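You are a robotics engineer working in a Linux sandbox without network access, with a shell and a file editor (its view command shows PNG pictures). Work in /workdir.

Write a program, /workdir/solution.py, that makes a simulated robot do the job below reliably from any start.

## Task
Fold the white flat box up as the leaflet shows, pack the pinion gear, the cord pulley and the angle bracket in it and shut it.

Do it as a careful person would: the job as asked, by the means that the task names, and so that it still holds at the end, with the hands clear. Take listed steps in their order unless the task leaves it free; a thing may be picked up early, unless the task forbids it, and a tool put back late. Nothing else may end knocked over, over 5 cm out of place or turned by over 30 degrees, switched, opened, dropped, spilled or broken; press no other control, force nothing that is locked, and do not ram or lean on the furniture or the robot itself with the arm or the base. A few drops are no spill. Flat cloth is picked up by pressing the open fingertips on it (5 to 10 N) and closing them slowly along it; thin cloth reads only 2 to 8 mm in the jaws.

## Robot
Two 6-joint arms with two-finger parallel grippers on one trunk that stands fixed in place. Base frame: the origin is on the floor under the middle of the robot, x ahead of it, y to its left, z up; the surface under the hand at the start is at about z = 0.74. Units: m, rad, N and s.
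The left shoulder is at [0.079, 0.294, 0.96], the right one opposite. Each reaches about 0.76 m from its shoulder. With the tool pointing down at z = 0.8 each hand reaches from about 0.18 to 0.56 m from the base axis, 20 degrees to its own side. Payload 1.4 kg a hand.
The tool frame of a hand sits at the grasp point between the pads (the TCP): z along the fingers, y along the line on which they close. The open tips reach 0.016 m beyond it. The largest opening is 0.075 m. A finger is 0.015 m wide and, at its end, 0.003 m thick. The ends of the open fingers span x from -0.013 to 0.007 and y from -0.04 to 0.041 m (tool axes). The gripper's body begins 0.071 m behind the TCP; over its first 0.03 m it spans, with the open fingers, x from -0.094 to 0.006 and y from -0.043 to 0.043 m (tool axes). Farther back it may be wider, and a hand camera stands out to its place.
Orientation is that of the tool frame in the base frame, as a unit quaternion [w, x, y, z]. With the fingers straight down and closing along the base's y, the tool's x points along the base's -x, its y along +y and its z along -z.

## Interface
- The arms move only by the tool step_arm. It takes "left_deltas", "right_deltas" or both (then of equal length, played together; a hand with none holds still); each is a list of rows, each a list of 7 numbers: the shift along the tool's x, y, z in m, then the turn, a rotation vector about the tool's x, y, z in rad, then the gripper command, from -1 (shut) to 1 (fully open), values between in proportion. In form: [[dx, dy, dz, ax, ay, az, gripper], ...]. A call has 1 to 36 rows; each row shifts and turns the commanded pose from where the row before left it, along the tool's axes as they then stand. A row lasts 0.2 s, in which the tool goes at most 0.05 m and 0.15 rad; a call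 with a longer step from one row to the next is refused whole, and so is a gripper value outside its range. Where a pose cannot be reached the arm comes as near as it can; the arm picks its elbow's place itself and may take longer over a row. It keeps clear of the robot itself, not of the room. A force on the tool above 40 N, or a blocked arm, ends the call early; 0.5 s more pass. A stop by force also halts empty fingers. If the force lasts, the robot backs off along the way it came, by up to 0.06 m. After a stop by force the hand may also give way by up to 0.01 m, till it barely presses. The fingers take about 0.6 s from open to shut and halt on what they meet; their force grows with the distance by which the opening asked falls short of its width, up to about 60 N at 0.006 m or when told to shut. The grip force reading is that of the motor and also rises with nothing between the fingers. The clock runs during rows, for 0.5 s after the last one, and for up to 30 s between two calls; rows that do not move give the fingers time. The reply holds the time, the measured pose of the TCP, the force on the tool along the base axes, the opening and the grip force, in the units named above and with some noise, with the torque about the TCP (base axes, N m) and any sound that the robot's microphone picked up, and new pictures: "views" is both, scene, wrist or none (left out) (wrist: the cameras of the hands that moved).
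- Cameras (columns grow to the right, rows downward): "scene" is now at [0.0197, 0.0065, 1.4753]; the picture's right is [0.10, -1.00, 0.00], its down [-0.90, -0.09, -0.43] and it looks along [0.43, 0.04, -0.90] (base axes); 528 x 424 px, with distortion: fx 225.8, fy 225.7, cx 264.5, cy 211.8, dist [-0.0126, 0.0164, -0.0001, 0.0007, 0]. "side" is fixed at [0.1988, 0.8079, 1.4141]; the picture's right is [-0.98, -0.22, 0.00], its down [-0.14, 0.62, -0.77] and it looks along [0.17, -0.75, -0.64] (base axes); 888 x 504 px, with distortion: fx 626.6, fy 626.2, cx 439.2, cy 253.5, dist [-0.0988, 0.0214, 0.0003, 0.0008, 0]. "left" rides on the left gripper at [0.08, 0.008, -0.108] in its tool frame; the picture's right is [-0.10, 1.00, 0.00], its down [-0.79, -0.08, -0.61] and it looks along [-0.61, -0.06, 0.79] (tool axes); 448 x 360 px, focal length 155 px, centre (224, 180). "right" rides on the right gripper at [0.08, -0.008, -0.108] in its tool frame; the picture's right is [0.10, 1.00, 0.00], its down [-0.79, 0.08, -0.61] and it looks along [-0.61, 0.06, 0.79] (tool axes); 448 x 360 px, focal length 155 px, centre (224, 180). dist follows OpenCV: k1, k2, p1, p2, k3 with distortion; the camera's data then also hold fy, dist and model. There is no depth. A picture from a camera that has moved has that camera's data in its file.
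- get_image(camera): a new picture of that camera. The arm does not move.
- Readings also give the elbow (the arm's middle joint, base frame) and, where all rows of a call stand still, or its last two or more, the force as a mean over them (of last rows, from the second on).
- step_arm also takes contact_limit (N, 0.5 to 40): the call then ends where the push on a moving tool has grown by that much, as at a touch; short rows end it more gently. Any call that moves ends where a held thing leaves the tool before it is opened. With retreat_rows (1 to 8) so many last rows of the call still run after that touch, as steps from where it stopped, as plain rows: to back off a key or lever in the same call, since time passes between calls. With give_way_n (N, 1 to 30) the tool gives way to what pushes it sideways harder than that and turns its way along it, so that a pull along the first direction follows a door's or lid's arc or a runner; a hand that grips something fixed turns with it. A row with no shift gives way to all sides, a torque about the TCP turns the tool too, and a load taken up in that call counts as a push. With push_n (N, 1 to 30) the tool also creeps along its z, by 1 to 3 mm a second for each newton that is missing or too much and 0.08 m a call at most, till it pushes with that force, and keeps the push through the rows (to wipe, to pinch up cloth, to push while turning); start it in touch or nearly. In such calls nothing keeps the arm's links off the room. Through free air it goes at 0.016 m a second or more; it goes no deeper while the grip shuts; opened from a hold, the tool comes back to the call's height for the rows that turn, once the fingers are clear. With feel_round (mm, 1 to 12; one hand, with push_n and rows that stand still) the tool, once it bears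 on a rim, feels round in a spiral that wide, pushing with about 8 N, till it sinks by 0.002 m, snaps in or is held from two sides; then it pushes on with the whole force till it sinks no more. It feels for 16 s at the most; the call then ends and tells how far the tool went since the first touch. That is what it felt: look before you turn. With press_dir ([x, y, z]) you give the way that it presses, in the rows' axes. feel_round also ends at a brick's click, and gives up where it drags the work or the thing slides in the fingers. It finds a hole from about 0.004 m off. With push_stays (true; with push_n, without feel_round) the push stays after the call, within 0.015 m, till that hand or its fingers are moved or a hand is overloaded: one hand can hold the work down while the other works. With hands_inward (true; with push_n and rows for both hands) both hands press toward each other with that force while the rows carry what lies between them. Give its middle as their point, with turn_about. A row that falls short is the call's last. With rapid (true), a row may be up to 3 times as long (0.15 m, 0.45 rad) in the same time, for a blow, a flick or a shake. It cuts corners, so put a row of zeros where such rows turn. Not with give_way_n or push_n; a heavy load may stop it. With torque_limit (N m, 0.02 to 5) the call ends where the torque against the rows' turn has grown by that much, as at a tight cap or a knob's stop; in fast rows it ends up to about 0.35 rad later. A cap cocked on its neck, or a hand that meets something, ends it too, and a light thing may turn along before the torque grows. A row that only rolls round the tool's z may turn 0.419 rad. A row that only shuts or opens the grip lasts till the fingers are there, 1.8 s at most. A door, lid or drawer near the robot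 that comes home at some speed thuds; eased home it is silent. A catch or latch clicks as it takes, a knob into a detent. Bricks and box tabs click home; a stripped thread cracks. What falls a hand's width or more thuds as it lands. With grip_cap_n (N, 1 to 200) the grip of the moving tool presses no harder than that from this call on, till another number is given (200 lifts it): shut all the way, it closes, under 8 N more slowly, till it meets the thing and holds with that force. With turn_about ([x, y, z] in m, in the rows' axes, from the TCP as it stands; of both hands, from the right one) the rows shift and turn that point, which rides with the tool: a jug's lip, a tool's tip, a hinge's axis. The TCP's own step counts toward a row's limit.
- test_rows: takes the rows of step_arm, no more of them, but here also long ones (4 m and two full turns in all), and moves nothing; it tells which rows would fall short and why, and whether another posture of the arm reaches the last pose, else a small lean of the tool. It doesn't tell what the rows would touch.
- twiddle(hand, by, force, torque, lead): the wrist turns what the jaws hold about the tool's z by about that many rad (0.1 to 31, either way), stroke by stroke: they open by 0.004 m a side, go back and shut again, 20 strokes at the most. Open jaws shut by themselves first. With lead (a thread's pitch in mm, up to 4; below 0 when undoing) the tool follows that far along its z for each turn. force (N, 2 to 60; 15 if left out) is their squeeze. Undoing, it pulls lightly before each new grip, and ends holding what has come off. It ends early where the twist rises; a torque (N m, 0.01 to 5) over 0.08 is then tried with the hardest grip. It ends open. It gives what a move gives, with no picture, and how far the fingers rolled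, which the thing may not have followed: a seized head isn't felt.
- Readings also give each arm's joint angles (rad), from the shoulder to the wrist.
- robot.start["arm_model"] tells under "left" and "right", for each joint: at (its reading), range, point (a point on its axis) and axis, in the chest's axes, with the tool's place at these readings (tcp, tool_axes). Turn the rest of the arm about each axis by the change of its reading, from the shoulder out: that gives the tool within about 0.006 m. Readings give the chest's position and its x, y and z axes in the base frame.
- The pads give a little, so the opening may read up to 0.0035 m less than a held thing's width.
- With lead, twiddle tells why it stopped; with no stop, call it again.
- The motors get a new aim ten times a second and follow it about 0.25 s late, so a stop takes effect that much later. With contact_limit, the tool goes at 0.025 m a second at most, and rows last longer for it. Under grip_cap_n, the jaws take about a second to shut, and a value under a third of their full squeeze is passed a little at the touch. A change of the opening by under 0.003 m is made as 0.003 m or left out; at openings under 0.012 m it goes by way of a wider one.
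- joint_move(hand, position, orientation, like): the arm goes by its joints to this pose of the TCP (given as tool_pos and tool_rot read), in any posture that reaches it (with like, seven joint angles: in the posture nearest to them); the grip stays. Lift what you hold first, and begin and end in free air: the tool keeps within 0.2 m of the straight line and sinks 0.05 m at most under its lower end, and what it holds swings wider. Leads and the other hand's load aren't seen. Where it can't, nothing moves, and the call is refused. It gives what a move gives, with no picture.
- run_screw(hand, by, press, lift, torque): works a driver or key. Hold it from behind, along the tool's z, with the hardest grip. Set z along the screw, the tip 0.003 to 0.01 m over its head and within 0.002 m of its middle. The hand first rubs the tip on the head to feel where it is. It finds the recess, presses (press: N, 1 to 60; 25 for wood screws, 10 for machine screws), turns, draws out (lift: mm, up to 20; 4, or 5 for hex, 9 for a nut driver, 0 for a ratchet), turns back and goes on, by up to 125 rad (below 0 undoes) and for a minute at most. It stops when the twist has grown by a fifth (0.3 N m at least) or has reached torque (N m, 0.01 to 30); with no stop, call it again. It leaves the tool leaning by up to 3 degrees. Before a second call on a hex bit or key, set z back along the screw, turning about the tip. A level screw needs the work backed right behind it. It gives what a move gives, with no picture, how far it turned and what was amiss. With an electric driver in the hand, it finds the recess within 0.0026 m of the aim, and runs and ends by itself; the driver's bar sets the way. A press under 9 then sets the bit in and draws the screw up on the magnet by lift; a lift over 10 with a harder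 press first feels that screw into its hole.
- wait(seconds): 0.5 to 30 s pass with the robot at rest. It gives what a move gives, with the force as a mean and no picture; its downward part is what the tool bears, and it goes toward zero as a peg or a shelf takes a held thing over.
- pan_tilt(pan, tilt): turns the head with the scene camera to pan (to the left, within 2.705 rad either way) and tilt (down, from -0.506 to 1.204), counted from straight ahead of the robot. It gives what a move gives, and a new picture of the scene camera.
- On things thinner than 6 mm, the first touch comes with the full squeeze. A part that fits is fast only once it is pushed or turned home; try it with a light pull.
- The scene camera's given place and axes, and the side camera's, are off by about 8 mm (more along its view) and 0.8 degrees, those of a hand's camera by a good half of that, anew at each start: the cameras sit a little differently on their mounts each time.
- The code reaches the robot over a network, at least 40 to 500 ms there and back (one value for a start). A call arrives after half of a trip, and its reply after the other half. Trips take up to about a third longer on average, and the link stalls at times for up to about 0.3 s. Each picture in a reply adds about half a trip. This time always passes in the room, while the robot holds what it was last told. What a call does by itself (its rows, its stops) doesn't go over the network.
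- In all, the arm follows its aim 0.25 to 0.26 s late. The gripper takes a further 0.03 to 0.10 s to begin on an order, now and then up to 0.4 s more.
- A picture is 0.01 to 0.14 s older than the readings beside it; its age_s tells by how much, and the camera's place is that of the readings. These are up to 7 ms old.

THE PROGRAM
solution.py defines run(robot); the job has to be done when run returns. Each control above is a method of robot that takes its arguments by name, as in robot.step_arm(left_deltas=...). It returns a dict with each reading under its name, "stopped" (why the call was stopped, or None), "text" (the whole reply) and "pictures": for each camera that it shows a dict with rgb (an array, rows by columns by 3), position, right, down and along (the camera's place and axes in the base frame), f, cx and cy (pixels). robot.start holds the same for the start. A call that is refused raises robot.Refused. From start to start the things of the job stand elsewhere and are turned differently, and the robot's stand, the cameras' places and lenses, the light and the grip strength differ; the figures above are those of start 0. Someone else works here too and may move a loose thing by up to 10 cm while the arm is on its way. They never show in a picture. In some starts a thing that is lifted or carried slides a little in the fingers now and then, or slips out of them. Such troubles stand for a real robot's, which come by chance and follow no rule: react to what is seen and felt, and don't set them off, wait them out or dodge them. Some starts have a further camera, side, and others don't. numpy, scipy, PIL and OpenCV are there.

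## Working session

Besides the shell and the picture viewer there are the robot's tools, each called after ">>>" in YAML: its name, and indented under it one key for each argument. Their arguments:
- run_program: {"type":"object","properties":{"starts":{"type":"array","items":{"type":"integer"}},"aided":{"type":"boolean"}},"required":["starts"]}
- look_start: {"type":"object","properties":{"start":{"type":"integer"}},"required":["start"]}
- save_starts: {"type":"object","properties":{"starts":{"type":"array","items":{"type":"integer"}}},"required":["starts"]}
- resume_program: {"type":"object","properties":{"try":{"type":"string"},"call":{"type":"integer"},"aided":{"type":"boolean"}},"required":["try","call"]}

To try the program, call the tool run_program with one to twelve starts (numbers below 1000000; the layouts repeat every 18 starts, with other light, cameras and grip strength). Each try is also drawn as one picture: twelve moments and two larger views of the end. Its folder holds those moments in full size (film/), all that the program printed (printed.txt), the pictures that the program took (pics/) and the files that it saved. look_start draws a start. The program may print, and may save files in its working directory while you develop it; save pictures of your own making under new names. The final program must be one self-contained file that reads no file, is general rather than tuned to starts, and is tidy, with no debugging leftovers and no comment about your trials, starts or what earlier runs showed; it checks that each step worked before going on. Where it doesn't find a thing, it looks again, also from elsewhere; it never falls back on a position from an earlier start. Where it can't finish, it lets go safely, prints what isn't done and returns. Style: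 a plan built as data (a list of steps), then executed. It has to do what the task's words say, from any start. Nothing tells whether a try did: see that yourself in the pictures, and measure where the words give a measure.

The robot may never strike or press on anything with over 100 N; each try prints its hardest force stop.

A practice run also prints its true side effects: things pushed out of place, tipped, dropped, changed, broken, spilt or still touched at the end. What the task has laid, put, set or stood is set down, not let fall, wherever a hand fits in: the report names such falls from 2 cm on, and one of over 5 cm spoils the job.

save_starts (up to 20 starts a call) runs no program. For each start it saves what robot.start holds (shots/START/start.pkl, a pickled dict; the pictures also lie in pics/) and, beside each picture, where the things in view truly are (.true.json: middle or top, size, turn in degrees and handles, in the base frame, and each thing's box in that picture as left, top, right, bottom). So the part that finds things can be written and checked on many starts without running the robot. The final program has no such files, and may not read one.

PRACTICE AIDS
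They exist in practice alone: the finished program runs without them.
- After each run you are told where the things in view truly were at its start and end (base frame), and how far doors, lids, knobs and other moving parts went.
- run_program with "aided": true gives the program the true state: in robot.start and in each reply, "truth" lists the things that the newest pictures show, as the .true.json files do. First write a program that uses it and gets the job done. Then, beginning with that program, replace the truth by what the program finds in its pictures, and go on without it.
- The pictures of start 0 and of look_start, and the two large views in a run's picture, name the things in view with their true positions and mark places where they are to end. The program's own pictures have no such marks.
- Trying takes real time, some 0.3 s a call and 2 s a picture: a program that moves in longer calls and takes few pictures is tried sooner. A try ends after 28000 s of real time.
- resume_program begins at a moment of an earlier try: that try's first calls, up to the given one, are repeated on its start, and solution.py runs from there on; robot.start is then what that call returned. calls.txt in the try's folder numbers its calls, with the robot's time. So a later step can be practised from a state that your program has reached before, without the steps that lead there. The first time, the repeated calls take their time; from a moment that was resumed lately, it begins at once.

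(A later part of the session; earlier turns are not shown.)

```bash
cd /workdir; cat src/f_job.py src/g_parts.py
```

```text
# ---------------------------------------------------------------- the robot at the box

FACING = (0.358, 0.0, SQUARE)
SIDEWAYS = (0.37, -0.03, 0.0)
CARD = 3
PLATFORM = np.array(block(np.linspace(0.08, 0.16, 9), np.arange(-0.5, 0.5, 0.008), np.linspace(0.8, 0.855, 6)))
LOOKOUTS = [(0.36, 0.16, 0), (0.3, 0.15, 70), (0.42, 0.38, -30)]
SIGHTS = [((20, 30, 113), upright(30)), ((75, 30, 76), upright(0, 35)), ((50, 0, 75), upright(80, 0, -20)),
          ((30, 40, 64), upright(20, 0, 5)), ((60, 20, 74), upright(10, 15, -10))]


def home(hand):
    return Aim([0.3, -0.29 * SIGN[hand], 0.93], about_z(SQUARE) @ upright(), free=True)


class Job(Rig):
    """The arms, with what is known of the box and the parts and of what the hands hold."""

    def __init__(self, robot):
        super().__init__(robot)
        self.eye = Tracker(self)
        self.parts = {}
        self.picked = None
        self.clasped = None

    def at(self, place, axes, grip, force=(0, 0, 0), spot=TIP, side=1, pose=None, **more):
        """An aim given in the box frame; side -1 mirrors it to the box's left half."""
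        origin, frame = box_frame(self.eye.pose if pose is None else pose)
        frame, mirror = frame * [side, 1, 1], np.array([1, side, 1])
        return Aim(origin + frame @ place * MM, frame @ axes * mirror, grip * MM, frame @ force, spot * mirror, **more)

    def on(self, panel, angles, place, axes, *rest, **more):
        """An aim given on the flat blank and carried along with a panel."""
        turn, shift = fold(panel, angles)
        return self.at(turn @ place + shift, turn @ axes, *rest, **more)

    def in_box(self, point):
        origin, frame = box_frame(self.eye.pose)
        return (point - origin) @ frame / MM

    def tipped(self, aim, v, degrees):
        """An aim carried round a line on the table that runs along u; positive lifts the lid's end."""
        origin, frame = box_frame(self.eye.pose)
        pivot, turn = origin + frame[:, 1] * v * MM, rotation(frame[:, 0] * math.radians(degrees))
        return aim.but(place=pivot + turn @ (aim.place - pivot), axes=turn @ aim.axes)

    def rise(self, hand, height=0.075):
        aim = self.arms[hand].aim
        return aim.eased(UP * max(0, TABLE + height - aim.place[2]))

    def over(self, hand, aim, height=0.075):
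        """Up from where the hand is, and across to above an aim."""
        return [self.rise(hand, height), aim.eased(UP * max(0, TABLE + height - aim.place[2])).but(free=True)]

    def away(self, *hands):
        ways = {hand: [self.rise(hand), home(hand)] for hand in hands or HANDS
                if norm(self.arms[hand].aim.place - home(hand).place) > 0.02}
        if ways:
            self.move(ways, speed=0.03)

    def glance(self, camera, slid=0.003):
        """Fits the box, which may have slid by so much, to a new picture; returns whether it was there."""
        self.eye.loosen(slid)
        return self.eye.follow(camera, *self.eye.view(camera))

    def look(self, camera, slid=0.003):
        if not self.glance(camera, slid) and not self.glance('scene', slid):
            raise Trouble('the box is not as it should be')

    def stands(self, hinge, least):
        """Whether a hinge has been seen to stand at this angle or more."""
        return self.eye.angle(hinge) >= least and self.eye.spread(hinge) < 7

    def check(self, hinge, least):
        if not self.stands(hinge, least):
            raise Trouble(f'the {hinge} stands at {self.eye.angle(hinge):.0f} degrees')

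    def check_grip(self, hand, thing, least=1, most=4.5):
        if not least <= self.arms[hand].width / MM <= most:
            raise Trouble(f'the {hand} hand does not have the {thing}')

    def vantages(self):
        """Cameras to search with, round after round; the hands go elsewhere between the rounds."""
        self.away()
        yield 'scene', *HANDS
        for x, y, face in LOOKOUTS:
            self.move({hand: Aim([x, -y * SIGN[hand], 0.95], about_z(SQUARE + face * SIGN[hand]) @ upright(), free=True)
                       for hand in HANDS})
            yield 'scene', *HANDS


def find_box(job):
    for cameras in job.vantages():
        for camera in cameras:
            if job.eye.locate(camera, *job.eye.view(camera), range(-180, 180, 6), (0.37, 0), 0.24):
                return
    raise Trouble('the box is not to be seen')


def find_box_again(job, slid):
    """Looks for the box from the head, near where it should be and then anywhere."""
    job.away()
    job.eye.loosen(slid)
    view, picture = job.eye.view('scene')
    x, y, yaw = job.eye.pose
    if not (job.eye.follow('scene', view, picture, needed=0.75)
            or job.eye.locate('scene', view, picture, yaw + np.arange(-60, 61, 6), (x, y), 0.14)):
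        find_box(job)


def calibrate(job, sights):
    """Learns each arm's errors from pictures of the blank, which must lie still meanwhile."""
    eye = job.eye
    x, y, _ = eye.pose
    known, seen = (eye.state.copy(), eye.doubt.copy()), dict.fromkeys(HANDS, 0)
    for hand in HANDS:
        stand = (np.clip(x, 0.33, 0.36), SIGN[hand] * np.clip(SIGN[hand] * y, -0.07, 0.01), SQUARE)
        for place, axes in sights:
            job.move({hand: job.at(place, axes, OPEN / MM, side=SIGN[hand], pose=stand, free=True),
                      OTHER[hand]: home(OTHER[hand])}, rest=2)
            view, picture = eye.view(hand)
            eye.sight_fingertips(hand, view)
            seen[hand] += eye.follow(hand, view, picture)
    job.away()
    if min(seen.values()) < len(sights) - 1 or not job.glance('scene', 0):
        eye.adopt(*known)
        raise Trouble('the pictures of the blank do not agree')


# ---------------------------------------------------------------- moving the box

def pivot_of(pose):
    """The point on the table about which the box is turned."""
    return np.array(pose[:2]) + 0.048 * about_z(pose[2])[:2, 1]


def azimuth(hand, x, y):
    return math.degrees(math.atan2(y + 0.3 * SIGN[hand], x - 0.06))


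def drag(job, goal):
    """Slides the flat blank toward a pose under two fingertips, which go farther since they slip."""
    def aim(hand, share, height=CARD):
        turn = 1.15 * np.clip(wrap(goal[2] - start[2]), -40, 40) * (share - 0.5)
        middle = pivot_of(start) + 1.15 * share * (pivot_of(goal) - pivot_of(start))
        x, y = middle - 0.08 * SIGN[hand] * about_z(turn)[:2, 1]
        outward = about_z(azimuth(hand, x, y))
        tilt = np.interp(math.hypot(x - 0.06, y + 0.3 * SIGN[hand]), [0.42, 0.56], [0, 32])
        axes = about_z(SQUARE + turn) @ upright(0, 4 * SIGN[hand], np.interp(x, [0.27, 0.33], [14, 0]))
        return Aim([x, y, TABLE + height * MM], outward @ about_y(-tilt) @ outward.T @ axes, 0)

    start = job.eye.pose
    job.move({hand: job.over(hand, aim(hand, 0), 0.06) for hand in HANDS})
    job.look('right')
    start = job.eye.pose
    job.move({hand: [aim(hand, 0, 10), aim(hand, 0).but(force=-7 * UP)] for hand in HANDS})
    ways = {}
    for hand in HANDS:
        job.eye.feel(hand, CARD * MM)
        way = aim(hand, 1).place - aim(hand, 0).place
        force = 2.2 * way / (norm(way) + 0.003) - 4 * UP
        ways[hand] = [aim(hand, share).but(force=force) for share in np.linspace(0, 1, 5)]
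        ways[hand] += [None, aim(hand, 1).but(force=-3 * UP)]
    job.move(ways, speed=0.014)
    yaw = start[2] + np.clip(wrap(goal[2] - start[2]), -40, 40)
    job.eye.expect_at((*(pivot_of(goal) - pivot_of((0, 0, yaw))), yaw))
    find_box_again(job, 0.012)


def side_pinch(job, hand, v, grip=0, u=106, pose=None):
    """The jaws astride a standing side, v mm from its middle."""
    toward = np.sign(v)
    axes = pointing((-cos(25), toward * sin(25), 0), (0, toward, 0))
    return job.on('right side', {'right side': 91}, (u, abs(v), 0), axes, grip, side=SIGN[hand], pose=pose)


def take_side(job, hand, v):
    job.move({hand: [job.rise(hand), side_pinch(job, hand, v, 32, 150).but(free=True)]})
    job.look(hand)
    job.move({hand: side_pinch(job, hand, v, 32)})
    job.move({hand: [side_pinch(job, hand, v, 12), side_pinch(job, hand, v), None]}, rest=2)
    job.check_grip(hand, f'{hand} side')


def carry(job, goal):
    """Slides the box to a pose by its right side."""
    job.away('left')
    take_side(job, 'right', 15)
    start = job.eye.pose
    turn, poses = wrap(goal[2] - start[2]), []
    for share in np.linspace(0, 1, 7)[1:]:
        yaw, bow = start[2] + turn * share, [0.015 * sin(180 * share) * abs(turn) / 90, 0]
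        middle = pivot_of(start) + (pivot_of(goal) - pivot_of(start)) * share - bow
        poses.append((*(middle - pivot_of((0, 0, yaw))), yaw))
    job.move({'right': [side_pinch(job, 'right', 15, pose=pose) for pose in poses]}, turn=0.1, rest=2)
    job.eye.expect_at(goal)
    job.move({'right': [side_pinch(job, 'right', 15, 25), None, side_pinch(job, 'right', 15, 25, 150)]})
    job.look('right')


def bring(job, goal, near, turned):
    """Moves the box until it lies within so many m and degrees of a pose."""
    for _ in range(7):
        pose = job.eye.pose
        if norm(pose[:2] - goal[:2]) < near and abs(wrap(pose[2] - goal[2])) < turned:
            return
        if job.eye.angle('right side') > 60:
            carry(job, goal)
        else:
            drag(job, goal)
    raise Trouble('the box does not come to its place')


def hold(job, hand, place, axes, push, side=1, look=True):
    """Pins the box to the table with shut fingertips; returns the aim that does so."""
    def aim(height, force=(0, 0, 0)):
        return job.at((*place, CARD + height), axes, 0, force, side=side)

    job.move({hand: job.over(hand, aim(0))})
    if look:
        job.look(hand, 0.008)
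    job.move({hand: [aim(8), aim(0, -push * UP)]})
    job.eye.feel(hand, CARD * MM)
    return job.arms[hand].aim


def braced(held, aims, share):
    """The holding hand's aims, pushing back against a share of what the other hand pushes."""
    return [held.but(force=held.force - share * aim.force * [1, 1, 0]) for aim in aims]


# ---------------------------------------------------------------- handling the parts

WAITING_SPOTS = [(0.32, 0.36), (0.42, 0.36), (0.37, 0.44), (0.5, 0.39)]
PACKED_SPOTS = {'pinion gear': (-52, 0), 'cord pulley': (-14, 32), 'angle bracket': (30, -6)}
CARRYING, APPROACH = 0.049, 0.075
FAR_SIDE = np.array([(0.6 + z / 2, y, TABLE + z) for y in np.arange(-0.22, 0.3, 0.02) for z in np.arange(0.02, 0.2, 0.02)])


@dataclass
class Grasp:
    """A hand astride a part of a given width; its fingers flare toward face and lean that way by pitch."""
    hand: str
    x: float
    y: float
    face: float
    pitch: float
    width: float

    def aim(self, height=0.0, play=None):
        """The aim at a height above the table, with the jaws shut or so much wider than the part."""
        back = (0.007 - height) * math.tan(math.radians(self.pitch))
        place = [self.x - back * cos(self.face), self.y - back * sin(self.face),
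                 TABLE + height + 0.002 + 0.004 * abs(sin(self.pitch))]
        return Aim(place, about_z(SQUARE + self.face) @ upright(0, 0, self.pitch), self.width + play if play else 0)

    def lookout(self, height):
        """The aim above the part, moved out where the robot's platform would hide the part from the camera."""
        aim = self.aim(height, 0.022)
        camera = aim.tcp + aim.axes @ MOUNT[self.hand][0]
        return aim.moved([max(0, 0.2 + 1.5 * max(0, 0.2 - self.x) - camera[0]), 0, 0])

    def possible(self, job, obstacles, play):
        aims = self.aim(0, play), self.aim(CARRYING, play), self.aim(APPROACH, play)
        return (all(job.arms[self.hand].solve(aim)[1] > 0.1 and aim.clearance(PLATFORM) > 0.016 for aim in aims)
                and aims[0].clearance(obstacles) > 0.003)


def survey(job, names):
    """Looks for parts from one place after another until each has been seen well."""
    found = {}
    for cameras in job.vantages():
        for camera in cameras:
            view, _ = job.eye.view(camera)
            for name in PARTS:
                seen = find_part(name, view)
                if seen and (name not in found or seen.match > found[name].match):
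                    found[name] = seen
        if all(name in found and found[name].match > 0.7 for name in names):
            break
    job.parts = found
    for name in names:
        if name not in found:
            raise Trouble(f'the {name} is not to be seen')


def other_parts(job, name):
    return [np.array([seen.x, seen.y, TABLE]) for other, seen in job.parts.items() if other != name]


def obstacles_for(job, name):
    """Points on the other parts and on what stands up of the box."""
    edges = job.eye.shape().edges()[0]
    return np.vstack([edges[edges[:, 2] > TABLE + 0.008]]
                     + [place + np.array(disc(22, 22)) * MM for place in other_parts(job, name)])


def choose_grasp(job, name, pitches, last=None):
    """The handiest grasp that the part's place allows, preferring one like the last."""
    part, (x, y, yaw, _), options = PARTS[name], job.parts[name], []
    for hand in HANDS:
        if part.is_round:
            grips = [(x, y, face, part.width, 0) for face in range(-90, 91, 15)]
        else:
            grips = [(x - 0.008 * cos(yaw), y - 0.008 * sin(yaw), wrap(yaw + turn + skew), part.width, abs(skew))
                     for turn in (0, 180) for skew in (0, -10, 10, -20, 20)]
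            grips += [(x, y, wrap(yaw + turn), 0.0415, 25) for turn in (90, 270)]
            grips += [(x, y, face, 0.048, 70) for face in (0, -15, 15)]
        for *place, face, width, awkward in grips:
            for pitch in pitches:
                cost = abs(pitch) + 0.15 * abs(face - azimuth(hand, x, y) / 2) + awkward
                cost += 60 * (y * SIGN[hand] > 0)
                if last and (last.hand, last.pitch) == (hand, pitch) and abs(face - last.face) < 14:
                    cost -= 15
                options.append((cost, Grasp(hand, *place, face, pitch, width)))
    obstacles = obstacles_for(job, name)
    options.sort(key=lambda option: option[0])
    return next((grasp for avoided in (np.vstack([obstacles, FAR_SIDE]), obstacles)
                 for _, grasp in options if grasp.possible(job, avoided, 0.022)), None)


def pick(job, name, pitches):
    """Looks at a part from just above it until it lies as expected, and takes it."""
    grasp = choose_grasp(job, name, pitches)
    for _ in range(4):
        if not grasp:
            raise Trouble(f'there is no way to take the {name}')
        hand = grasp.hand
        job.away(OTHER[hand])
        job.move({hand: job.over(hand, grasp.lookout(APPROACH)) + [grasp.lookout(CARRYING)]})
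        seen = find_part(name, job.eye.view(hand)[0])
        if not seen:
            raise Trouble(f'the {name} is no longer there')
        job.parts[name] = seen
        last, grasp = grasp, choose_grasp(job, name, pitches, grasp)
        if (grasp and (grasp.hand, grasp.pitch) == (hand, last.pitch) and abs(grasp.face - last.face) < 25
                and math.hypot(grasp.x - last.x, grasp.y - last.y) < 0.02):
            break
    else:
        raise Trouble(f'the {name} does not keep still')
    job.move({hand: [grasp.aim(0.03, 0.022), grasp.aim(0, 0.022)]}, speed=0.02, rest=2)
    job.shut_jaws(hand, 20)
    job.check_grip(hand, name, 15, 53)
    job.picked = replace(grasp, width=job.arms[hand].width)
    return job.picked


def carry_over(job, name, start, goal, height):
    """Lifts a part and takes it, level, to above its goal."""
    def between(share):
        x, y, face = (a + (b - a) * share for a, b in ((start.x, goal.x), (start.y, goal.y), (start.face, goal.face)))
        return replace(start, x=x, y=y, face=face).aim(height)

    job.move({start.hand: [between(share) for share in np.linspace(0, 1, 4)]}, turn=0.1)
    job.check_grip(start.hand, name, start.width / MM - 6, 53)


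def set_down(job, grasp, floor=0.0):
    """Sets the held part on the table, or on a floor above it, and lifts the hand off."""
    hand = grasp.hand
    job.move({hand: [grasp.aim(floor + 0.012), grasp.aim(floor).but(force=-3 * UP)]}, speed=0.015)
    job.picked = None
    job.move({hand: [grasp.aim(floor, 0.012), None, grasp.aim(0.06, 0.012)]}, cap=200)


def is_packed(job, name):
    u, v, _ = job.in_box(np.array([*job.parts[name][:2], TABLE]))
    return abs(u) < 70 and -42 < v < 48


def park(job, name, anyway=False):
    """Sets a part aside where neither the blank nor the hands will sweep over it."""
    if name not in job.parts:
        survey(job, [name])
    if 0.29 < job.parts[name].x < 0.48 and abs(job.parts[name].y) > 0.32 and not anyway:
        return
    grasp = pick(job, name, (0, 12, -12, 24, -24, 33, -33))
    taken = np.vstack([job.eye.shape().edges()[0], *other_parts(job, name)])[:, :2]
    goals = (replace(grasp, x=x, y=-y * SIGN[grasp.hand], face=face)
             for room in (0.08, 0.055) for x, y in WAITING_SPOTS for face in (0, 45, -45, 90, -90)
             if norm(taken - [x, -y * SIGN[grasp.hand]], axis=1).min() > room)
    obstacles = obstacles_for(job, name)
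    goal = next((goal for goal in goals if goal.possible(job, obstacles, 0.012)), None)
    if not goal:
        raise Trouble(f'there is no room for the {name}')
    carry_over(job, name, grasp, goal, CARRYING if job.eye.angle('right side') > 20 else 0.034)
    set_down(job, goal)
    seen = find_part(name, job.eye.view(goal.hand)[0])
    if not seen or math.hypot(seen.x - goal.x, seen.y - goal.y) > 0.035:
        raise Trouble(f'the {name} is not where it was set')
    job.parts[name] = seen


def packed_spot(job, name, grasp):
    """The grasp that sets a part in the box, as near to its own spot as the others leave room for."""
    origin, frame = box_frame(job.eye.pose)
    spots = [PACKED_SPOTS[name]] + [(u, v) for u in range(-56, 45, 4) for v in range(-14, 35, 4)]
    others, obstacles = other_parts(job, name), obstacles_for(job, name)
    for room in (0.045, 0.041):
        for spot in sorted(spots, key=lambda spot: math.dist(spot, PACKED_SPOTS[name])):
            place = origin + frame[:, :2] @ spot * MM
            goal = replace(grasp, x=place[0], y=place[1], face=wrap(job.eye.pose[2]))
            if (all(norm(place - other) > room for other in others)
                    and goal.aim(CARD * MM, 0.012).clearance(obstacles) > room - 0.044):
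                return goal
    raise Trouble(f'there is no room for the {name} in the box')


def pack(job, name):
    if name not in job.parts:
        survey(job, [name])
    if is_packed(job, name):
        return
    bring(job, SIDEWAYS, 0.04, 20)
    if not choose_grasp(job, name, (0,)):
        park(job, name, anyway=True)
    grasp = pick(job, name, (0,))
    carry_over(job, name, grasp, packed_spot(job, name, grasp), CARRYING)
    job.look(grasp.hand)
    set_down(job, packed_spot(job, name, grasp), CARD * MM)
    job.parts.pop(name)
    seen = find_part(name, job.eye.view(grasp.hand)[0])
    if seen:
        job.parts[name] = seen
    if not seen or not is_packed(job, name):
        raise Trouble(f'the {name} is not in the box')
```

```bash
cd /workdir; cat src/h_tray.py
```

```text
# ---------------------------------------------------------------- folding the sides and ears

def bite(job, hand):
    """Starts a side's crease: one fingertip presses the base while the other pad lifts the side's edge."""
    def aim(lean, grip, span, push, height=CARD):
        return job.at((u, -30, height), upright(0, lean), grip, -push * UP, finger(span / 2), SIGN[hand])

    side = f'{hand} side'
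    flat = job.eye.angle(side) < 6
    u = 74 if flat else 55
    gap = 86.5 + 37.5 * cos(job.eye.angle(side)) - u
    wide, lean = min(75, gap + 11), math.degrees(CARD / gap) + 0.7 if flat else 0
    job.away(OTHER[hand])
    job.move({hand: job.over(hand, aim(lean, wide, wide, 0), 0.04)})
    job.look(hand)
    job.move({hand: [aim(lean, wide, wide, 0, 9), aim(lean, wide, wide, 20)]})
    job.eye.feel(hand, CARD * MM)
    job.eye.expect({side: 18}, 14)
    job.move({hand: aim(lean, 0, gap, 20)}, cap=18, rest=3)
    job.move({hand: aim(-33, 0, gap - 6, 20)}, turn=0.12 if flat else 0.055, rest=0)
    wide = min(75, gap + 8)
    job.move({hand: [aim(-33, wide, wide, 8), aim(-15, wide, wide, 0, 35)]}, cap=200, turn=0.12)
    job.look(hand, 0.006)


def stand_side(job, hand):
    """Pushes a side well past upright with a fingertip and holds it there, so that it springs back upright."""
    def arc(angle, push, gap=0, down=0):
        out, across = np.array([cos(angle), 0, sin(angle)]), np.array([-sin(angle), 0, cos(angle)])
        slope = max(angle, 38)
        place = [86.5 + gap, 0, HALF_CARD] + 37.5 * out - 1.5 * across - 9 * np.array([cos(slope), 0, sin(slope)])
        return job.at(place, upright(0, 90 - min(slope, 64)), 28, push * across - down * UP, finger(-14), SIGN[hand])

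    side, other = f'{hand} side', OTHER[hand]
    if job.stands(side, 82):
        return
    bring(job, FACING, 0.03, 8)
    for _ in range(5):
        if not job.stands(side, 14):
            bite(job, hand)
    job.check(side, 14)
    first = job.eye.angle(side)
    job.move({hand: job.over(hand, arc(first, 0, 18), 0.04) + [arc(first, 0, 18)]})
    held = hold(job, other, (18, 0), upright(10, 38), 20, SIGN[other])
    job.look(hand)
    job.eye.expect({side: 86, f'{hand} back ear': -10, f'{hand} front ear': -10}, 10)
    way = [arc(first, 0, 2), arc(first + 8, 2.5), arc(max(first + 15, 42), 4.6)]
    way += [arc(angle, 5.5) for angle in (60, 78, 95, 112, 130) if angle > first + 15]
    way += [arc(141, 6), arc(143, 6, down=8)]
    job.move({hand: way, other: braced(held, way, 0.45)}, speed=0.012)
    job.wait(12)
    way = [arc(135, 4), arc(115, 1), arc(90, 0), arc(76, 0)]
    job.move({hand: way + [way[-1].moved(0.04 * UP)], other: braced(held, way, 0.45)})
    job.look(hand)
    job.away()
    job.check(side, 78)


def fold_ear(job, hand, end):
    """Pinches an ear, rolls it well past square and lets it go at a right angle to its side."""
    def aim(angle, grip=0, side=80, u=104.5):
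        angles = {'right side': side, f'right {end} ear': angle}
        return job.on(f'right {end} ear', angles, (u, toward * 86.5, 0), axes, grip, side=SIGN[hand])

    def astride(lead, height=0.0):
        """The open jaws round the ear, already turned ahead by lead where the wrist needs that."""
        angle, side = job.eye.angle(ear), job.eye.angle(f'{hand} side')
        return aim(angle, 30 + 0.3 * lead, side).moved(height * UP, axes=aim(angle + lead, 0, min(side, 79)).axes)

    ear, toward = f'{hand} {end} ear', 1 if end == 'back' else -1
    axes = pointing((-cos(12), toward * sin(12), 0), (0, toward, 0))
    lead = next((lead for lead in range(0, 60, 2) if job.arms[hand].solve(astride(lead, 0.046))[1] > 0.08), 60)
    job.move({hand: [job.rise(hand), astride(lead, 0.046).but(free=True)]})
    job.look(hand)
    first = job.eye.angle(ear) + lead
    job.move({hand: astride(lead)})
    job.move({hand: [astride(lead).but(grip=0.012), aim(first, 0, min(job.eye.angle(f'{hand} side'), 79)), None]}, rest=2)
    job.check_grip(hand, ear)
    job.eye.expect({ear: 86}, 10)
    job.eye.expect({f'{hand} side': 87}, 5)
    way = job.arms[hand].reachable([aim(angle) for angle in (*np.linspace(first, 120, 5)[1:], *range(122, 152, 2))])
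    job.move({hand: way[:4] + way[-1:]}, turn=0.135, rest=2)
    job.wait(10)
    job.move({hand: [aim(120), aim(103, 0, 86), aim(90, 0, 91), aim(90, 22, 91), None, aim(90, 22, 91, 150)]}, turn=0.13)
    job.look(hand, 0.005)
    job.check(ear, 77)


def fold_ears(job, hand):
    other = OTHER[hand]
    bring(job, FACING, 0.008, 3)
    hold(job, other, (55, 140), upright(10, 35), 10, SIGN[other])
    for end in ('back', 'front'):
        if not job.stands(f'{hand} {end} ear', 80):
            fold_ear(job, hand, end)
    job.away()


# ---------------------------------------------------------------- rolling the front
#
# The box lies sideways, its front to the robot's right. The right hand works on the front,
# its fingers closing along v: the near one is outside the box, the far one toward the lid.

def outward(angle):
    """The way that a front panel points when it is folded up by an angle."""
    return np.array([0, -cos(angle), sin(angle)])


def inward(angle):
    """The way that such a panel is pushed to fold it farther."""
    return np.array([0, sin(angle), cos(angle)])


def near_finger(job, place, lean, grip, force=(0, 0, 0)):
    return job.at(place, upright(-90, lean), grip, force, finger(-grip / 2))


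def sweep(job, held, aim, stages, share):
    """Pushes a panel round its crease, learning stage by stage how stiff that is; returns the stiffness."""
    stiffness = 1
    for stage in stages:
        way = [aim(angle, stiffness * push) for angle, push in stage]
        job.move({'right': way, 'left': braced(held, way, share)}, speed=0.012)
        lag = (way[-1].place - job.arms['right'].true_place()) @ unit(way[-1].force)
        stiffness *= 1 + np.clip(150 * lag / stage[-1][1], -0.18, 0.18)
    return stiffness


def get_under_front(job):
    """Tips the box up by its left side and lowers the front's edge onto the right hand's near finger."""
    def low(v, height=4):
        return near_finger(job, (-48, v, height), 52, 42)

    def side(tilt, *more):
        return job.tipped(side_pinch(job, 'left', -25, *more), 244, -tilt)

    job.move({'right': job.over('right', low(-156), 0.05) + [low(-156, 12)]})
    take_side(job, 'left', -25)
    job.move({'left': side(3.6), 'right': low(-156)})
    job.move({'right': low(-123)}, speed=0.015)
    job.move({'left': [side(1.8), side(1.8, 25), None, side(1.8, 25, 160)]})


def strip_pinch(job, wall, top, grip=0, push=0, v=-121):
    """The jaws astride the inner wall, for angles of the front wall and of the crease at its top."""
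    return job.on('inner wall', {'front wall': wall, 'wall top': top}, (-48, v, 0),
                  pointing((0, 1, 0), (1, 0, 0)), grip, push * inward(wall))


def strip_angle(job):
    return job.eye.angle('wall top') + 0.8 * job.eye.angle('inner wall')


def crease_top(job):
    """Breaks the crease at the top of the front wall, which the left hand pins down."""
    def arc(angle, push):
        place = [-48, -100, HALF_CARD] + 40 * outward(angle) - 1.5 * inward(angle) - 11 * outward(max(angle, 38))
        return near_finger(job, place, 90 - np.clip(angle, 38, 55), 18 if angle < 40 else 12, push * inward(angle))

    if strip_angle(job) > 42:
        return
    bring(job, SIDEWAYS, 0.025, 6)
    get_under_front(job)
    held = hold(job, 'left', (3, -73), upright(-90, -42), 23, look=False)
    job.eye.expect({'wall top': max(10, strip_angle(job)), 'inner wall': 7}, 4)
    job.eye.nudge(0.006 * box_frame(job.eye.pose)[1][:2, 1])
    job.look('right')
    job.eye.expect({'wall top': 56}, 14)
    job.eye.expect({'inner wall': 2}, 2)
    job.move({'right': near_finger(job, (-48, -127, 4), 52, 22)})
    sweep(job, held, arc, [[(20, 3), (42, 5.4)], [(60, 6.6), (75, 6.8)], [(90, 6.8), (102, 6.8)]], 0.15)
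    job.wait(6)
    way = [arc(85, 3.5), arc(64, 0.5), strip_pinch(job, 0, 62, 28), strip_pinch(job, 0, 62, 28, v=-170)]
    job.move({'right': way, 'left': held}, speed=0.018)
    job.move({'left': [held.eased(), held.eased(box_frame(job.eye.pose)[1] @ [0, 0.04, 0.05])]})
    job.look('right')
    if strip_angle(job) < 42:
        raise Trouble('the inner wall does not stay up')


def pin_base(job):
    if not job.arms['left'].aim.force.any():
        bring(job, SIDEWAYS, 0.03, 8)
        hold(job, 'left', (-8, 32), upright(-90, -35), 20)
    return job.arms['left'].aim


def crease_foot(job):
    """Pinches the raised inner wall and lifts the front wall by it."""
    def astride(grip, v=-121):
        return strip_pinch(job, job.eye.angle('front wall'), strip_angle(job) + 3, grip, v=v)

    if job.stands('front wall', 16):
        return
    pin_base(job)
    job.move({'right': [job.rise('right'), astride(30, -170).but(free=True)]})
    job.look('right')
    job.move({'right': [astride(30), astride(14), astride(0), None]}, rest=2)
    job.check_grip('right', 'inner wall')
    job.eye.expect({'front wall': 22, 'wall top': 56}, 10)
    way = job.arms['right'].reachable([strip_pinch(job, wall, 66 - wall / 8, 0, min(3, wall / 8)) for wall in range(8, 53, 4)])
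    job.move({'right': way[:-1:4] + way[-1:]}, turn=0.1, rest=5)
    job.move({'right': [strip_pinch(job, 27, 62), strip_pinch(job, 27, 62, 28), None, strip_pinch(job, 27, 62, 28, v=-160)]},
             turn=0.12)
    job.look('right')
    job.check('front wall', 15)


def stand_front(job, held):
    """Pushes the front wall upright with the near finger; returns how hard that has to push."""
    def arc(angle, push, back=0):
        gap = 1.5 + 8 * math.tan(math.radians(max(0, 40 - angle)))
        place = [-5, -62.5, HALF_CARD] + min(32, 39 - angle / 8) * outward(angle) - gap * inward(angle) + back * outward(40)
        return near_finger(job, place, 50, 64, push * inward(angle))

    def stage(*shares):
        bends = (85 - first) * np.array(shares)
        return list(zip(first + bends, np.interp(bends, [0, 5, 23, 36, 52, 63], [0, 1.5, 4.2, 5.5, 6.3, 6.5])))

    first = np.clip(job.eye.angle('front wall'), 19, 60)
    job.move({'right': [job.rise('right', 0.1), arc(first - 10, 0, 50).but(free=True)]})
    job.eye.expect({'wall top': 57, 'inner wall': first / 3 - 3}, 7)
    job.look('right')
    return sweep(job, held, arc, [[(first - 10, 0)] + stage(0.08, 0.37, 0.57), stage(0.82, 1)], 0.4) * stage(1)[0][1]


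def near_tip(job):
    return job.in_box(job.arms['right'].true_place())


def roll_front(job):
    """Stands the front wall up, then folds the inner wall down over the ears with the far finger."""
    def astride(height, lean, grip, push=0, down=0):
        return near_finger(job, (-5, face, height), lean, grip, (0, push, -down))

    if job.stands('front wall', 80):
        return
    held, face, stiff = pin_base(job), -63.5, 1 if job.eye.angle('front wall') < 38 else 0.65
    push = stand_front(job, held)
    job.clicks = 0
    job.eye.expect({'front wall': 89, 'wall top': 82, 'inner wall': 96}, 7)
    job.eye.expect({f'{half} {panel}': 89 for half in HANDS for panel in ('side', 'front ear')}, 3)
    job.move({'right': [astride(27, 55, 50, 0.95 * push), astride(27, 55, 38, 0.85 * push)]}, speed=0.012)
    face = np.clip(near_tip(job)[1] - 2.5, -67, -59)
    for *stage, down in ((28, 37, 35, 0.6 * push, 7), (28, 24, 32, 0.5, 12), (25, 8, 28.5, -0.5, 11), (22, 0, 25, 0, 8)):
        job.move({'right': astride(*stage, stiff * down), 'left': held}, speed=0.012, rest=2)
    if near_tip(job)[2] > 27:
        raise Trouble('the inner wall is caught on the ears')
    for gap in (21, 22.5, 24):
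        job.move({'right': [astride(19, 0, gap, 0, 6), astride(14, 0, gap, 0, 16)]}, speed=0.012, rest=3)
        height = near_tip(job)[2]
        job.move({'right': [astride(height, 0, gap, 0, 1), astride(height, 0, 4), None]}, rest=2)
        if job.arms['right'].width < 0.0105:
            break
    job.check_grip('right', 'rolled front', 6.5, 10.5)
    frame = box_frame(job.eye.pose)[1]
    job.move({'left': [held.eased(), held.eased(frame @ [0, 0.03, 0.05]), held.eased(frame @ [0, 0.09, 0.05])]})
    pry(job)
    job.look('right', 0.008)
    job.check('front wall', 80)


def pry(job):
    """Rocks the squeezing jaws over the front's top, so that the far fingertip drags the tabs into their slots."""
    def width(lean):
        return (9.3 + depth * sin(lean)) / cos(lean)

    def aim(lean, grip, down=14):
        return job.at((u, v, z + depth), upright(-90, -lean), grip, -down * UP,
                      finger(-width(lean) / 2) - [0, 0, depth * MM], lever=0.05 * box_frame(job.eye.pose)[1][:, 1])

    u, v, z = near_tip(job)
    depth, grip = np.clip(38 - z, 22, 32), 4
    for lean in (8, 16, 24):
        last, grip = grip, width(lean) - 4.5
        job.move({'right': [aim(lean, last), aim(lean, grip)]}, rest=2)
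    clear = [near_finger(job, (u, v - out, z + up), 0, gap) for out, up, gap in ((8, 4, 44), (32, 6, 72), (32, 75, 72))]
    job.move({'right': [aim(24, grip, 0), aim(24, grip + 16, 0), None] + clear})


def seat_tabs(job):
    """Presses on top of the rolled front until both tabs have clicked into their slots."""
    def aim(u, height, push=0):
        return job.at((u, -59, height), upright(0), 0, -push * UP)

    roll_front(job)
    for u in (0, 47, -47):
        job.move({'right': job.over('right', aim(u, 41), 0.08)})
        job.look('right')
        job.move({'right': [aim(u, 47), aim(u, 41, 22), None, aim(u, 41), aim(u, 90)]})
        if job.clicks >= 2:
            break
    job.eye.expect({'front wall': 89, 'wall top': 88, 'inner wall': 91}, 1 if job.clicks >= 2 else 8)
    job.look('right')
    job.check('front wall', 84)
    job.away()
```

```bash
cd /workdir; cat src/i_lid.py src/j_plan.py src/z_dev.py
```

```text
# ---------------------------------------------------------------- folding the lid
#
# The right hand clasps the rolled front and turns the box so that the left one can work.
# The lid's swing is the sum of the back wall's and the lid's own angle: 180 is shut.

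FLAP_REST = 54


def lid_angles(swing, bend, **flaps):
    back = min(swing - bend * min(1, swing / 50), 88)
    return {'back wall': back, 'lid': swing - back, **{name.replace('_', ' '): angle for name, angle in flaps.items()}}


def lid_swing(job):
    return job.eye.angle('back wall') + job.eye.angle('lid')


def rim(job, grip=0, down=3, height=19):
    return job.at((0, -59.3, height), upright(-90), grip, -down * UP, pose=job.clasped)


def clasp(job, goal):
    """Takes the box by its rolled front, if the right hand does not have it yet, and slides it to a pose."""
    if job.clasped is None:
        job.move({'right': job.over('right', rim(job, 30), 0.08)})
        job.look('right')
        job.clasped = job.eye.pose
        job.move({'right': rim(job, 30, 0)})
        job.move({'right': [rim(job, 16, 0), rim(job, 0, 0), rim(job)]}, rest=2)
    job.check_grip('right', 'rolled front', 6.5, 11)
    job.clasped = goal
    job.eye.expect_at(goal, 0.006)
    job.move({'right': rim(job, down=2), 'left': home('left')}, turn=0.1, rest=2)
    job.look('scene', 0)


def raise_back(job):
    """Tips the box to get a fingertip under the lid, and swings lid and back wall up past upright."""
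    def under(swing, push=0, below=0, v=222):
        turn, shift = fold('lid', lid_angles(swing, 9))
        axes = upright(-90, np.interp(swing, [30, 90], [-57, -40]))
        return job.at(turn @ [0, v, -HALF_CARD - below] + shift, axes, 0, push * turn[:, 2], finger(-2.5))

    if job.stands('back wall', 35):
        return
    clasp(job, SIDEWAYS)
    job.eye.expect({'back wall': 44}, 14)
    job.eye.expect({'lid': 4}, 3)
    job.move({'right': job.tipped(rim(job, down=2), -64, 10),
              'left': job.over('left', under(0, 0, -12, 268), 0.06) + [under(0, 0, -12, 268)]}, turn=0.06)
    job.move({'left': under(0, 0, -12, 224)})
    job.move({'right': job.tipped(rim(job, down=6), -64, -1), 'left': under(18, 1)})
    job.move({'left': [under(swing, 1.3) for swing in (35, 50, 65, 80, 95, 108)]}, rest=3)
    job.wait(4)
    job.move({'left': [under(85, 0.5), under(62), under(45), under(45, v=290), home('left')], 'right': rim(job)})
    job.eye.expect({f'{half} back ear': 88 for half in HANDS}, 3)
    job.look('scene')
    job.check('back wall', 33)


def pinch_flap(job, aim, flap, angle):
    job.move({'left': [aim(angle, 13), aim(angle), None]}, rest=2)
    job.check_grip('left', flap)


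def fold_wing(job, half, slant, pose):
    """Rolls a wing nearly flat against the lid and holds it, so that it springs back square."""
    def aim(angle, grip=0, back=0):
        angles = {'back wall': job.eye.angle('back wall'), 'lid': job.eye.angle('lid'), wing: angle}
        return job.on(wing, angles, [k * 102, 184, 0] - back * axes[:, 2], axes, grip)

    wing, k = f'{half} lid wing', SIGN[half]
    axes = pointing((-k * sin(slant), -cos(slant), 0), (k * cos(slant), -sin(slant), 0))
    if job.stands(wing, 85):
        return
    clasp(job, pose)
    first = max(15, job.eye.angle(wing))
    job.move({'left': aim(first, 36, 50).but(free=True)})
    job.look('left')
    job.move({'left': aim(first, 36)})
    pinch_flap(job, aim, wing, first)
    job.eye.expect({wing: 91}, 12)
    way = job.arms['left'].reachable([aim(angle) for angle in (*np.linspace(first, 135, 5)[1:], *range(140, 157, 2))])
    job.move({'left': way[:4] + way[-1:]}, turn=0.135, rest=2)
    job.wait(10)
    job.move({'left': [aim(125), aim(96), aim(96, 24), None, aim(96, 24, 55)]}, turn=0.135)
    job.look('left')
    job.check(wing, 80)


def fold_flap(job, pose):
    """Creases the lid's front flap only part of the way: its spring is what keeps the lid shut."""
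    def aim(angle, grip=0, back=0, sink=0):
        angles = {'back wall': job.eye.angle('back wall') - sink, 'lid': job.eye.angle('lid'), 'lid flap': angle}
        return job.on('lid flap', angles, (-0.4 * back, 229 + 0.9 * back, 0), axes, grip)

    axes = pointing((sin(60), -cos(60), 0), (cos(60), sin(60), 0))
    clasp(job, pose)
    first = np.clip(job.eye.angle('lid flap'), 5, 40)
    job.move({'left': [aim(first, 44, 35).but(free=True), aim(first, 44)]})
    pinch_flap(job, aim, 'lid flap', first)
    job.move({'left': [aim(max(first, 35)), aim(70, sink=3), aim(107, sink=8)]}, turn=0.135, rest=3)
    job.check_grip('left', 'lid flap')
    job.eye.expect({'lid flap': FLAP_REST}, 2)
    job.move({'left': [aim(80, sink=3), aim(58), aim(58, 30), None, aim(58, 30, 35)]}, turn=0.135)


# ---------------------------------------------------------------- shutting the lid

class Closing:
    """The two hands' aims while the lid is shut.

    The left hand's open jaws sit astride the box's rear corner: one fingertip on the lid, the
    other backing the rear wall. The right hand holds the front, then guides the flap in.
    """

    def __init__(self, job):
        self.job, self.pose, self.bend, self.lift = job, job.eye.pose, job.eye.angle('lid'), 0

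    def outside(self, panel, v, swing):
        turn, shift = fold(panel, lid_angles(swing, self.bend))
        return turn @ [0, v, -HALF_CARD] + shift

    def corner(self, swing, ahead=0, down=0, back=0):
        """The left hand at a swing of the lid."""
        upper = max(swing, 104, 88 + self.bend)
        v = 100 + np.interp(upper, [122, 159], [30, 55])
        span = self.outside('lid', v, upper) - self.outside('back wall', 88, upper)
        slope = max(math.degrees(math.atan2(-span[1], span[2])), np.interp(swing, [60, 104], [25, 0]))
        axes = upright(-90, slope - 90)
        return self.job.at(self.outside('lid', v, swing) - back * axes[:, 2] + self.lift * UP, axes, norm(span),
                           (0, -ahead, -down), finger(-norm(span) / 2), pose=self.pose)

    def hook(self, lean, push):
        """The right hand's jaws loosely over the front, leaning out of the lid's way."""
        grip = np.interp(lean, [0, 30], [14, 20])
        return self.job.at((0, -64, np.interp(lean, [15, 58], [20, 28])), upright(-90, lean), grip, (0, push, 0),
                           finger(-grip / 2), pose=self.job.clasped)

    def horn(self, v, height, lean=14, push=0, down=0):
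        """The right hand as a shoehorn: the flap's edge bears on the back of its far finger."""
        return self.job.at((0, v, height), upright(-90, lean), 25, (0, push, -down), finger(15))

    def under_edge(self, v):
        """The height for the horn's tip when the flap's edge has been pushed back to v."""
        turn, shift = fold('lid', {hinge: self.job.eye.angle(hinge) for hinge in ('back wall', 'lid')})
        _, hinge, height = turn @ [0, 216, 0] + shift
        return max(46, height - math.sqrt(max(28.5 ** 2 - (hinge - v) ** 2, 14 ** 2)) - 13)

    def tip(self, hand):
        return self.job.in_box(self.job.arms[hand].true_place())


def lower_lid(job, hands):
    """Swings the lid down until its wings are inside the sides and its flap is over the front."""
    def swing(stages, right):
        stages = [stage for stage in stages if stage[0] > min(first + 25, 145)] or [(first + 5, 1, 0)]
        job.move({'left': [hands.corner(*stage) for stage in stages], 'right': [right(stage[1]) for stage in stages]}, rest=2)
        return stages[-1][1]

    first = lid_swing(job)
    job.move({'left': [hands.corner(first, back=130).moved(0.02 * UP, free=True), hands.corner(first, back=60),
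                       hands.corner(first, back=10), hands.corner(first + 5, 1)]})
    push = swing([(78, 2.8, 0.5), (90, 4, 1.4), (98, 6.5, 3), (106, 8, 4.5)],
                 lambda ahead: rim(job).but(force=hands.hook(0, 0.8 * ahead).force - 2 * UP))
    job.move({'right': [hands.hook(lean, push - 0.5) for lean in (0, 15, 35, 58)]}, turn=0.1)
    swing([(122, 8, 5.5), (138, 5.5, 5.3), (147, 3.5, 4.7), (150, 2, 4.3), (150, 1.3, 4.2)],
          lambda ahead: hands.hook(58, ahead - 0.6))
    hook = hands.hook(58, 0)
    job.clasped = None
    job.move({'right': [hook.moved(0.002 * UP - 0.035 * hook.axes[:, 2]), hands.horn(-95, 58), hands.horn(-82, 60)]}, turn=0.13)


def poise_lid(job, hands):
    """Measures the lid's swing, and corrects it until there is room for the horn under the flap's edge."""
    for _ in range(4):
        _, v, height = hands.tip('left')
        job.eye.expect({'back wall': 90, 'lid flap': FLAP_REST}, 2)
        job.eye.expect({'lid': 90 - math.degrees(math.atan2(height - 40.3, 62.5 - v))}, 4)
        job.look('right', 0.005)
        if 148 < lid_swing(job) < 157.5:
            return
        hands.lift += np.clip(0.8 * (lid_swing(job) - 153), -8, 8)
        job.move({'left': hands.corner(150, 1.3, 4.2)}, rest=3)
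    raise Trouble('the lid does not stay just over the front')


def tuck_flap(job, hands):
    """Bends the flap back with the horn, slides both in behind the front and draws the horn out."""
    def both(*stages):
        job.move({'left': [hands.corner(*left) for left, _ in stages],
                  'right': [hands.horn(*right) for _, right in stages]}, speed=0.012, rest=2)

    both(*(((150, ahead, down), (v, hands.under_edge(v), 14, push))
           for ahead, down, v, push in ((1.3, 4.2, -80, 0), (1.3, 4.2, -69, 0.3), (1.8, 4.4, -62, 2), (2.8, 4.6, -55, 3.3),
                                        (3.8, 5.3, -47, 4.5))))
    both(((158, 4, 7), (-47, 42, 23, 4.8, 0.5)), ((166, 3.7, 10), (-44, 28, 30, 4.5, 0.5)))
    if hands.tip('right')[2] > 36:
        raise Trouble('the flap does not go in')
    both(((171, 3, 18), (-45, 28, 30, 3.5)))
    both(((174, 2, 18), (-53, 42, 32, 1.5, -3)), ((177, 1.5, 17), (-64, 58, 32, 0, -1)), ((178, 1.5, 17), (-85, 66, 14)))


def shut_lid(job, pose):
    clasp(job, pose)
    hands = Closing(job)
    lower_lid(job, hands)
    poise_lid(job, hands)
    tuck_flap(job, hands)
    job.move({'left': hands.corner(181, 1.5, 20)}, rest=3)
    job.wait(5)
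    shut, frame = hands.corner(180), box_frame(hands.pose)[1]
    job.move({'left': [shut, shut.moved(frame @ [0, 0.008, 0.01]), shut.moved(frame @ [0, 0.02, 0.05])]})
    job.wait(3)
    job.eye.expect({'back wall': 87, 'lid flap': 85}, 3)
    job.eye.expect({'lid': 92}, 10)
    job.look('right', 0.005)
    job.away()
    if lid_swing(job) < 173:
        raise Trouble('the lid does not stay shut')
# ---------------------------------------------------------------- the plan

Step = namedtuple('Step', 'text skill arguments hinges', defaults=((), ()))
FRONT = ('front wall', 'wall top', 'inner wall')
PLAN = [
    Step('find the flat box', find_box),
    Step("learn the arms' errors", calibrate, (SIGHTS[:3],)),
    Step('set the pinion gear aside', park, ('pinion gear',)),
    Step('set the cord pulley aside', park, ('cord pulley',)),
    Step('set the angle bracket aside', park, ('angle bracket',)),
    Step('bring the box before the robot', bring, (FACING, 0.02, 6)),
    Step("refine the arms' errors", calibrate, (SIGHTS[2:],)),
    Step('stand the right side up', stand_side, ('right',), ('right side',)),
    Step('stand the left side up', stand_side, ('left',), ('left side',)),
    Step('turn the right ears in', fold_ears, ('right',), ('right back ear', 'right front ear')),
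    Step('turn the left ears in', fold_ears, ('left',), ('left back ear', 'left front ear')),
    Step("crease the front wall's top", crease_top, (), ('wall top',)),
    Step("crease the front wall's foot", crease_foot, (), FRONT[:2]),
    Step('roll the front over the ears', roll_front, (), FRONT),
    Step('press the tabs into their slots', seat_tabs, (), FRONT),
    Step('pack the pinion gear', pack, ('pinion gear',)),
    Step('pack the cord pulley', pack, ('cord pulley',)),
    Step('pack the angle bracket', pack, ('angle bracket',)),
    Step('raise the back', raise_back, (), ('back wall',)),
    Step("fold the lid's right wing in", fold_wing, ('right', 25, (0.36, -0.09, 25)), ('right lid wing',)),
    Step("fold the lid's left wing in", fold_wing, ('left', 20, (0.47, -0.09, 10)), ('left lid wing',)),
    Step("fold the lid's flap in", fold_flap, ((0.39, -0.1, -30),), ('lid flap',)),
    Step('shut the lid', shut_lid, ((0.37, -0.02, 0),), ('back wall', 'lid')),
]
TRIES = 4


def let_go(job):
    """Sets down what is carried, opens the jaws and takes the hands home."""
    grasp = job.picked
    if grasp and job.arms[grasp.hand].width > 0.012:
        job.move({grasp.hand: grasp.aim(job.arms[grasp.hand].aim.place[2] - grasp.aim().place[2])})
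        set_down(job, grasp)
    job.picked = job.clasped = None
    ways = {}
    for hand, arm in job.arms.items():
        loose = arm.aim.eased().but(grip=min(OPEN, arm.width + 0.016))
        back = [loose.moved(-depth * loose.axes[:, 2], grip=OPEN) for depth in (0.02, 0.045) if loose.place[2] < 0.92]
        ways[hand] = [arm.aim.eased(), loose, loose] + arm.reachable(back)
    job.move(ways, cap=200)
    job.away()


def recover(job, step):
    """Lets go and looks afresh at the box, above all at the hinges that the step works."""
    let_go(job)
    job.parts = {}
    if step.skill is not find_box:
        job.eye.expect({hinge: job.eye.angle(hinge) for hinge in step.hinges}, 40)
        find_box_again(job, 0.01)


def attempt(job, step):
    for tried in range(TRIES):
        try:
            if tried:
                recover(job, step)
            step.skill(job, *step.arguments)
            return True
        except (Trouble, job.robot.Refused) as trouble:
            print(f'Could not {step.text}: {trouble}')
    return False


def execute(job, steps):
    for i, step in enumerate(steps):
        if not attempt(job, step):
            print('Not done: ' + '; '.join(left.text for left in steps[i:]) + '.')
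            try:
                let_go(job)
            except (Trouble, job.robot.Refused) as trouble:
                print(f'Could not take the hands clear: {trouble}')
            return
    print('The box is folded, packed and shut.')


def run(robot):
    execute(Job(robot), PLAN)


# ================================================================ development add-on
import sys, pickle, glob, os, time, traceback
np.set_printoptions(precision=1, suppress=True, linewidth=250)
class D: n = 0; T = {}; shown = {}; clock = 0; job = None; f = None
def log(*a):
    D.f = D.f or open('log.txt', 'w'); D.f.write(' '.join(map(str, a)) + '\n'); D.f.flush()
def short(n): return ''.join(w[0] for w in n.split())
def ints(v): return '[' + ' '.join(str(int(round(x))) for x in v) + ']'
_call = Rig.call
def call(s, control, **k):
    r = _call(s, control, **k); D.n += 1; D.clock = r.get('clock', D.clock)
    for t in r.get('truth') or []:
        if 'centre' in t: D.T[t['name'].replace('white flat box ', '')] = dict(t, at=D.n)
    extra = [l for l in r['text'].split('\n') if l and not l.startswith(('clock', 'left_', 'right_', 'chest', 'head', 'left joints', 'right joints', 'truth', 'stops so'))]
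    if extra and control != 'get_image': log('   !!', D.n, [e[:150] for e in extra])
    return r
Rig.call = call
def force(a):
    J = a.chain.jacobian(a.joints, a.aim.spot)[:3]; w = 1 / (STIFFNESS * FRICTION)
    return np.linalg.lstsq(J.T * w[:, None], w * STIFFNESS * (a.sent - a.joints), rcond=None)[0]
def truths():
    out = []
    for n, t in D.T.items():
        v = (f"{short(n)}={t['now']:.0f}" if n in HINGES else f"box{ints(np.array(t['centre'][:2]) * 1e3)}{t['yaw']:.0f}" + (f" t{t['tilt']}" if t['tilt'] else '') if n == 'white flat box'
             else f"{n.split()[1]}{ints(np.array(t['centre']) * 1e3)}" if n in PARTS else None)
        key = np.array([t['now']] if n in HINGES else [*np.array(t['centre']) * 1e3, t.get('yaw', 0) * (n not in PARTS)])
        if v and abs(key - D.shown.get(n, 0)).max() >= 1.5: out.append(v); D.shown[n] = key
    return ' '.join(out)
def caller():
    f = sys._getframe(2)
    while f.f_code.co_name in ('work', 'move', 'look', 'glance', 'both'): f = f.f_back
    return f.f_code.co_name
_move = Rig.move
def move(s, ways, *a, **k):
    _move(s, ways, *a, **k); who = caller()
    if who in SPY and D.T: s.call('get_image', camera=SPY[who] or next(iter(ways)))
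    B = box_frame(s.eye.pose)[1]
    if who not in ('away', 'calibrate'):
        log(f'{D.n:3d} {who}', *[f"{h[0]}{ints(s.in_box(a.true_place()))}" + (f"F{ints(force(a) @ B)}" if a.aim.force.any() or abs(force(a)).max() > 4.5 else '') + f"w{a.width * 1e3:.1f}"
                                 for h, a in s.arms.items() if h in ways], truths())
Rig.move = move
def frozen(job):
    return dict(state=job.eye.state.copy(), doubt=job.eye.doubt.copy(), parts={n: tuple(p) for n, p in job.parts.items()}, clasped=job.clasped, clicks=job.clicks,
                picked=job.picked and dict(job.picked.__dict__), n=D.n, T=dict(D.T), clock=D.clock,
                arms={h: copy.deepcopy({**a.__dict__, 'chain': a.chain.__dict__, 'aim': a.aim.__dict__}) for h, a in job.arms.items()})
def thawed(robot, d):
    job = Job.__new__(Job); job.robot = robot; job.arms = {}; job.clicks = d['clicks']; job.clasped = d['clasped']
    job.parts = {n: Sighting(*p) for n, p in d['parts'].items()}; job.picked = d['picked'] and Grasp(**d['picked'])
    for h, x in d['arms'].items():
        a = job.arms[h] = Arm.__new__(Arm); a.__dict__ = dict(x); a.chain = Chain.__new__(Chain); a.chain.__dict__ = x['chain']; a.aim = Aim(**x['aim'])
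    job.eye = Tracker.__new__(Tracker); job.eye.rig = job; job.eye.state, job.eye.doubt = d['state'], d['doubt']; D.n, D.T, D.clock = d['n'], d['T'], d['clock']
    return job
_follow = Tracker.follow
def follow(s, name, view, picture, needed=0.55):
    who = caller(); before = frozen(s.rig); unsure = [h for h in HINGES if s.spread(h) > 9]; p0 = s.pose; t0 = time.process_time()
    ok = _follow(s, name, view, picture, needed)
    if who == 'locate' and not ok: return ok
    pickle.dump(dict(before, cam=name, picture={k: v for k, v in picture.items() if k != 'rgb'}), open(f'{D.n:03d}.look', 'wb'))
    b = D.T.get('white flat box'); miss = ints((s.pose - [*b['centre'][:2], b['yaw']]) * [1e3, 1e3, 1]) if b else ints(s.pose * [1e3, 1e3, 1])
    hs = [f"{short(h)}~{s.angle(h):.0f}/{s.spread(h):.0f}" + (f"({D.T[h]['now']:.0f})" if h in D.T else '') for h in HINGES
          if h in unsure or (h in D.T and D.T[h]['at'] == D.n and abs(D.T[h]['now'] - s.angle(h)) > 5)]
    log(f'{D.n:3d}   see {name[0]} {"ok" if ok else "NO"} {s.agreement[0]:.0f}/{s.agreement[1]:.0f} d{ints((s.pose - p0) * [1e3, 1e3, 1])} e{miss}', *hs, truths())
    return ok
Tracker.follow = follow
_feel = Tracker.feel
def feel(s, hand, height):
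    log('      dz', hand[0], round((TABLE + height - s.rig.arms[hand].true_place()[2]) * 1e3, 1)); return _feel(s, hand, height)
Tracker.feel = feel
_find = find_part
def find_part(name, view):
    seen = _find(name, view); t = D.T.get(name)
    if seen or sys._getframe(1).f_code.co_name != 'survey':
        log('      part', name.split()[1], seen and f"{ints([seen.x * 1e3, seen.y * 1e3, seen.yaw])} m{seen.match:.2f}", t and ints([t['centre'][0] * 1e3, t['centre'][1] * 1e3, t['yaw']]))
    return seen
_attempt = attempt
def attempt(job, step):
    i = [s.text for s in PLAN].index(step.text); pickle.dump(dict(frozen(job), step=i), open(f'm{i:02d}.state', 'wb')); log(f'== {i} {step.text} (call {D.n}, {D.clock:.0f} s)')
    return _attempt(job, step)
_print = print
def print(*a): _print(f'[{D.n}]', *a); log('##', *a)
def run(robot):
    first = 0
    if robot.start['clock'] > 1:
        def far(d): return abs(d['clock'] - robot.start['clock']) * .01 + sum(norm(d['arms'][h]['joints'] - np.array(robot.start[f'{h}_joint angles'])[JOINTS]) for h in HANDS)
        d, fn = min(((pickle.load(open(fn, 'rb')), fn) for fn in glob.glob('/workdir/runs/*/m[0-9][0-9].state')), key=lambda x: (round(far(x[0]), 4), x[1], -x[0]['step']))
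        job, first = thawed(robot, d), d['step']; log('resumed', fn, round(far(d), 3))
    else:
        job = Job(robot)
    execute(job, PLAN[first:STOP])
    if STOP: pickle.dump(dict(frozen(job), step=STOP), open(f'm{STOP:02d}.state', 'wb')); log(f'== {STOP} (call {D.n})')
    if D.T: job.call('get_image', camera='scene')
    D.shown = {}; log('end', f'{D.clock:.0f} s', truths())
SPY = {}; STOP = None
```

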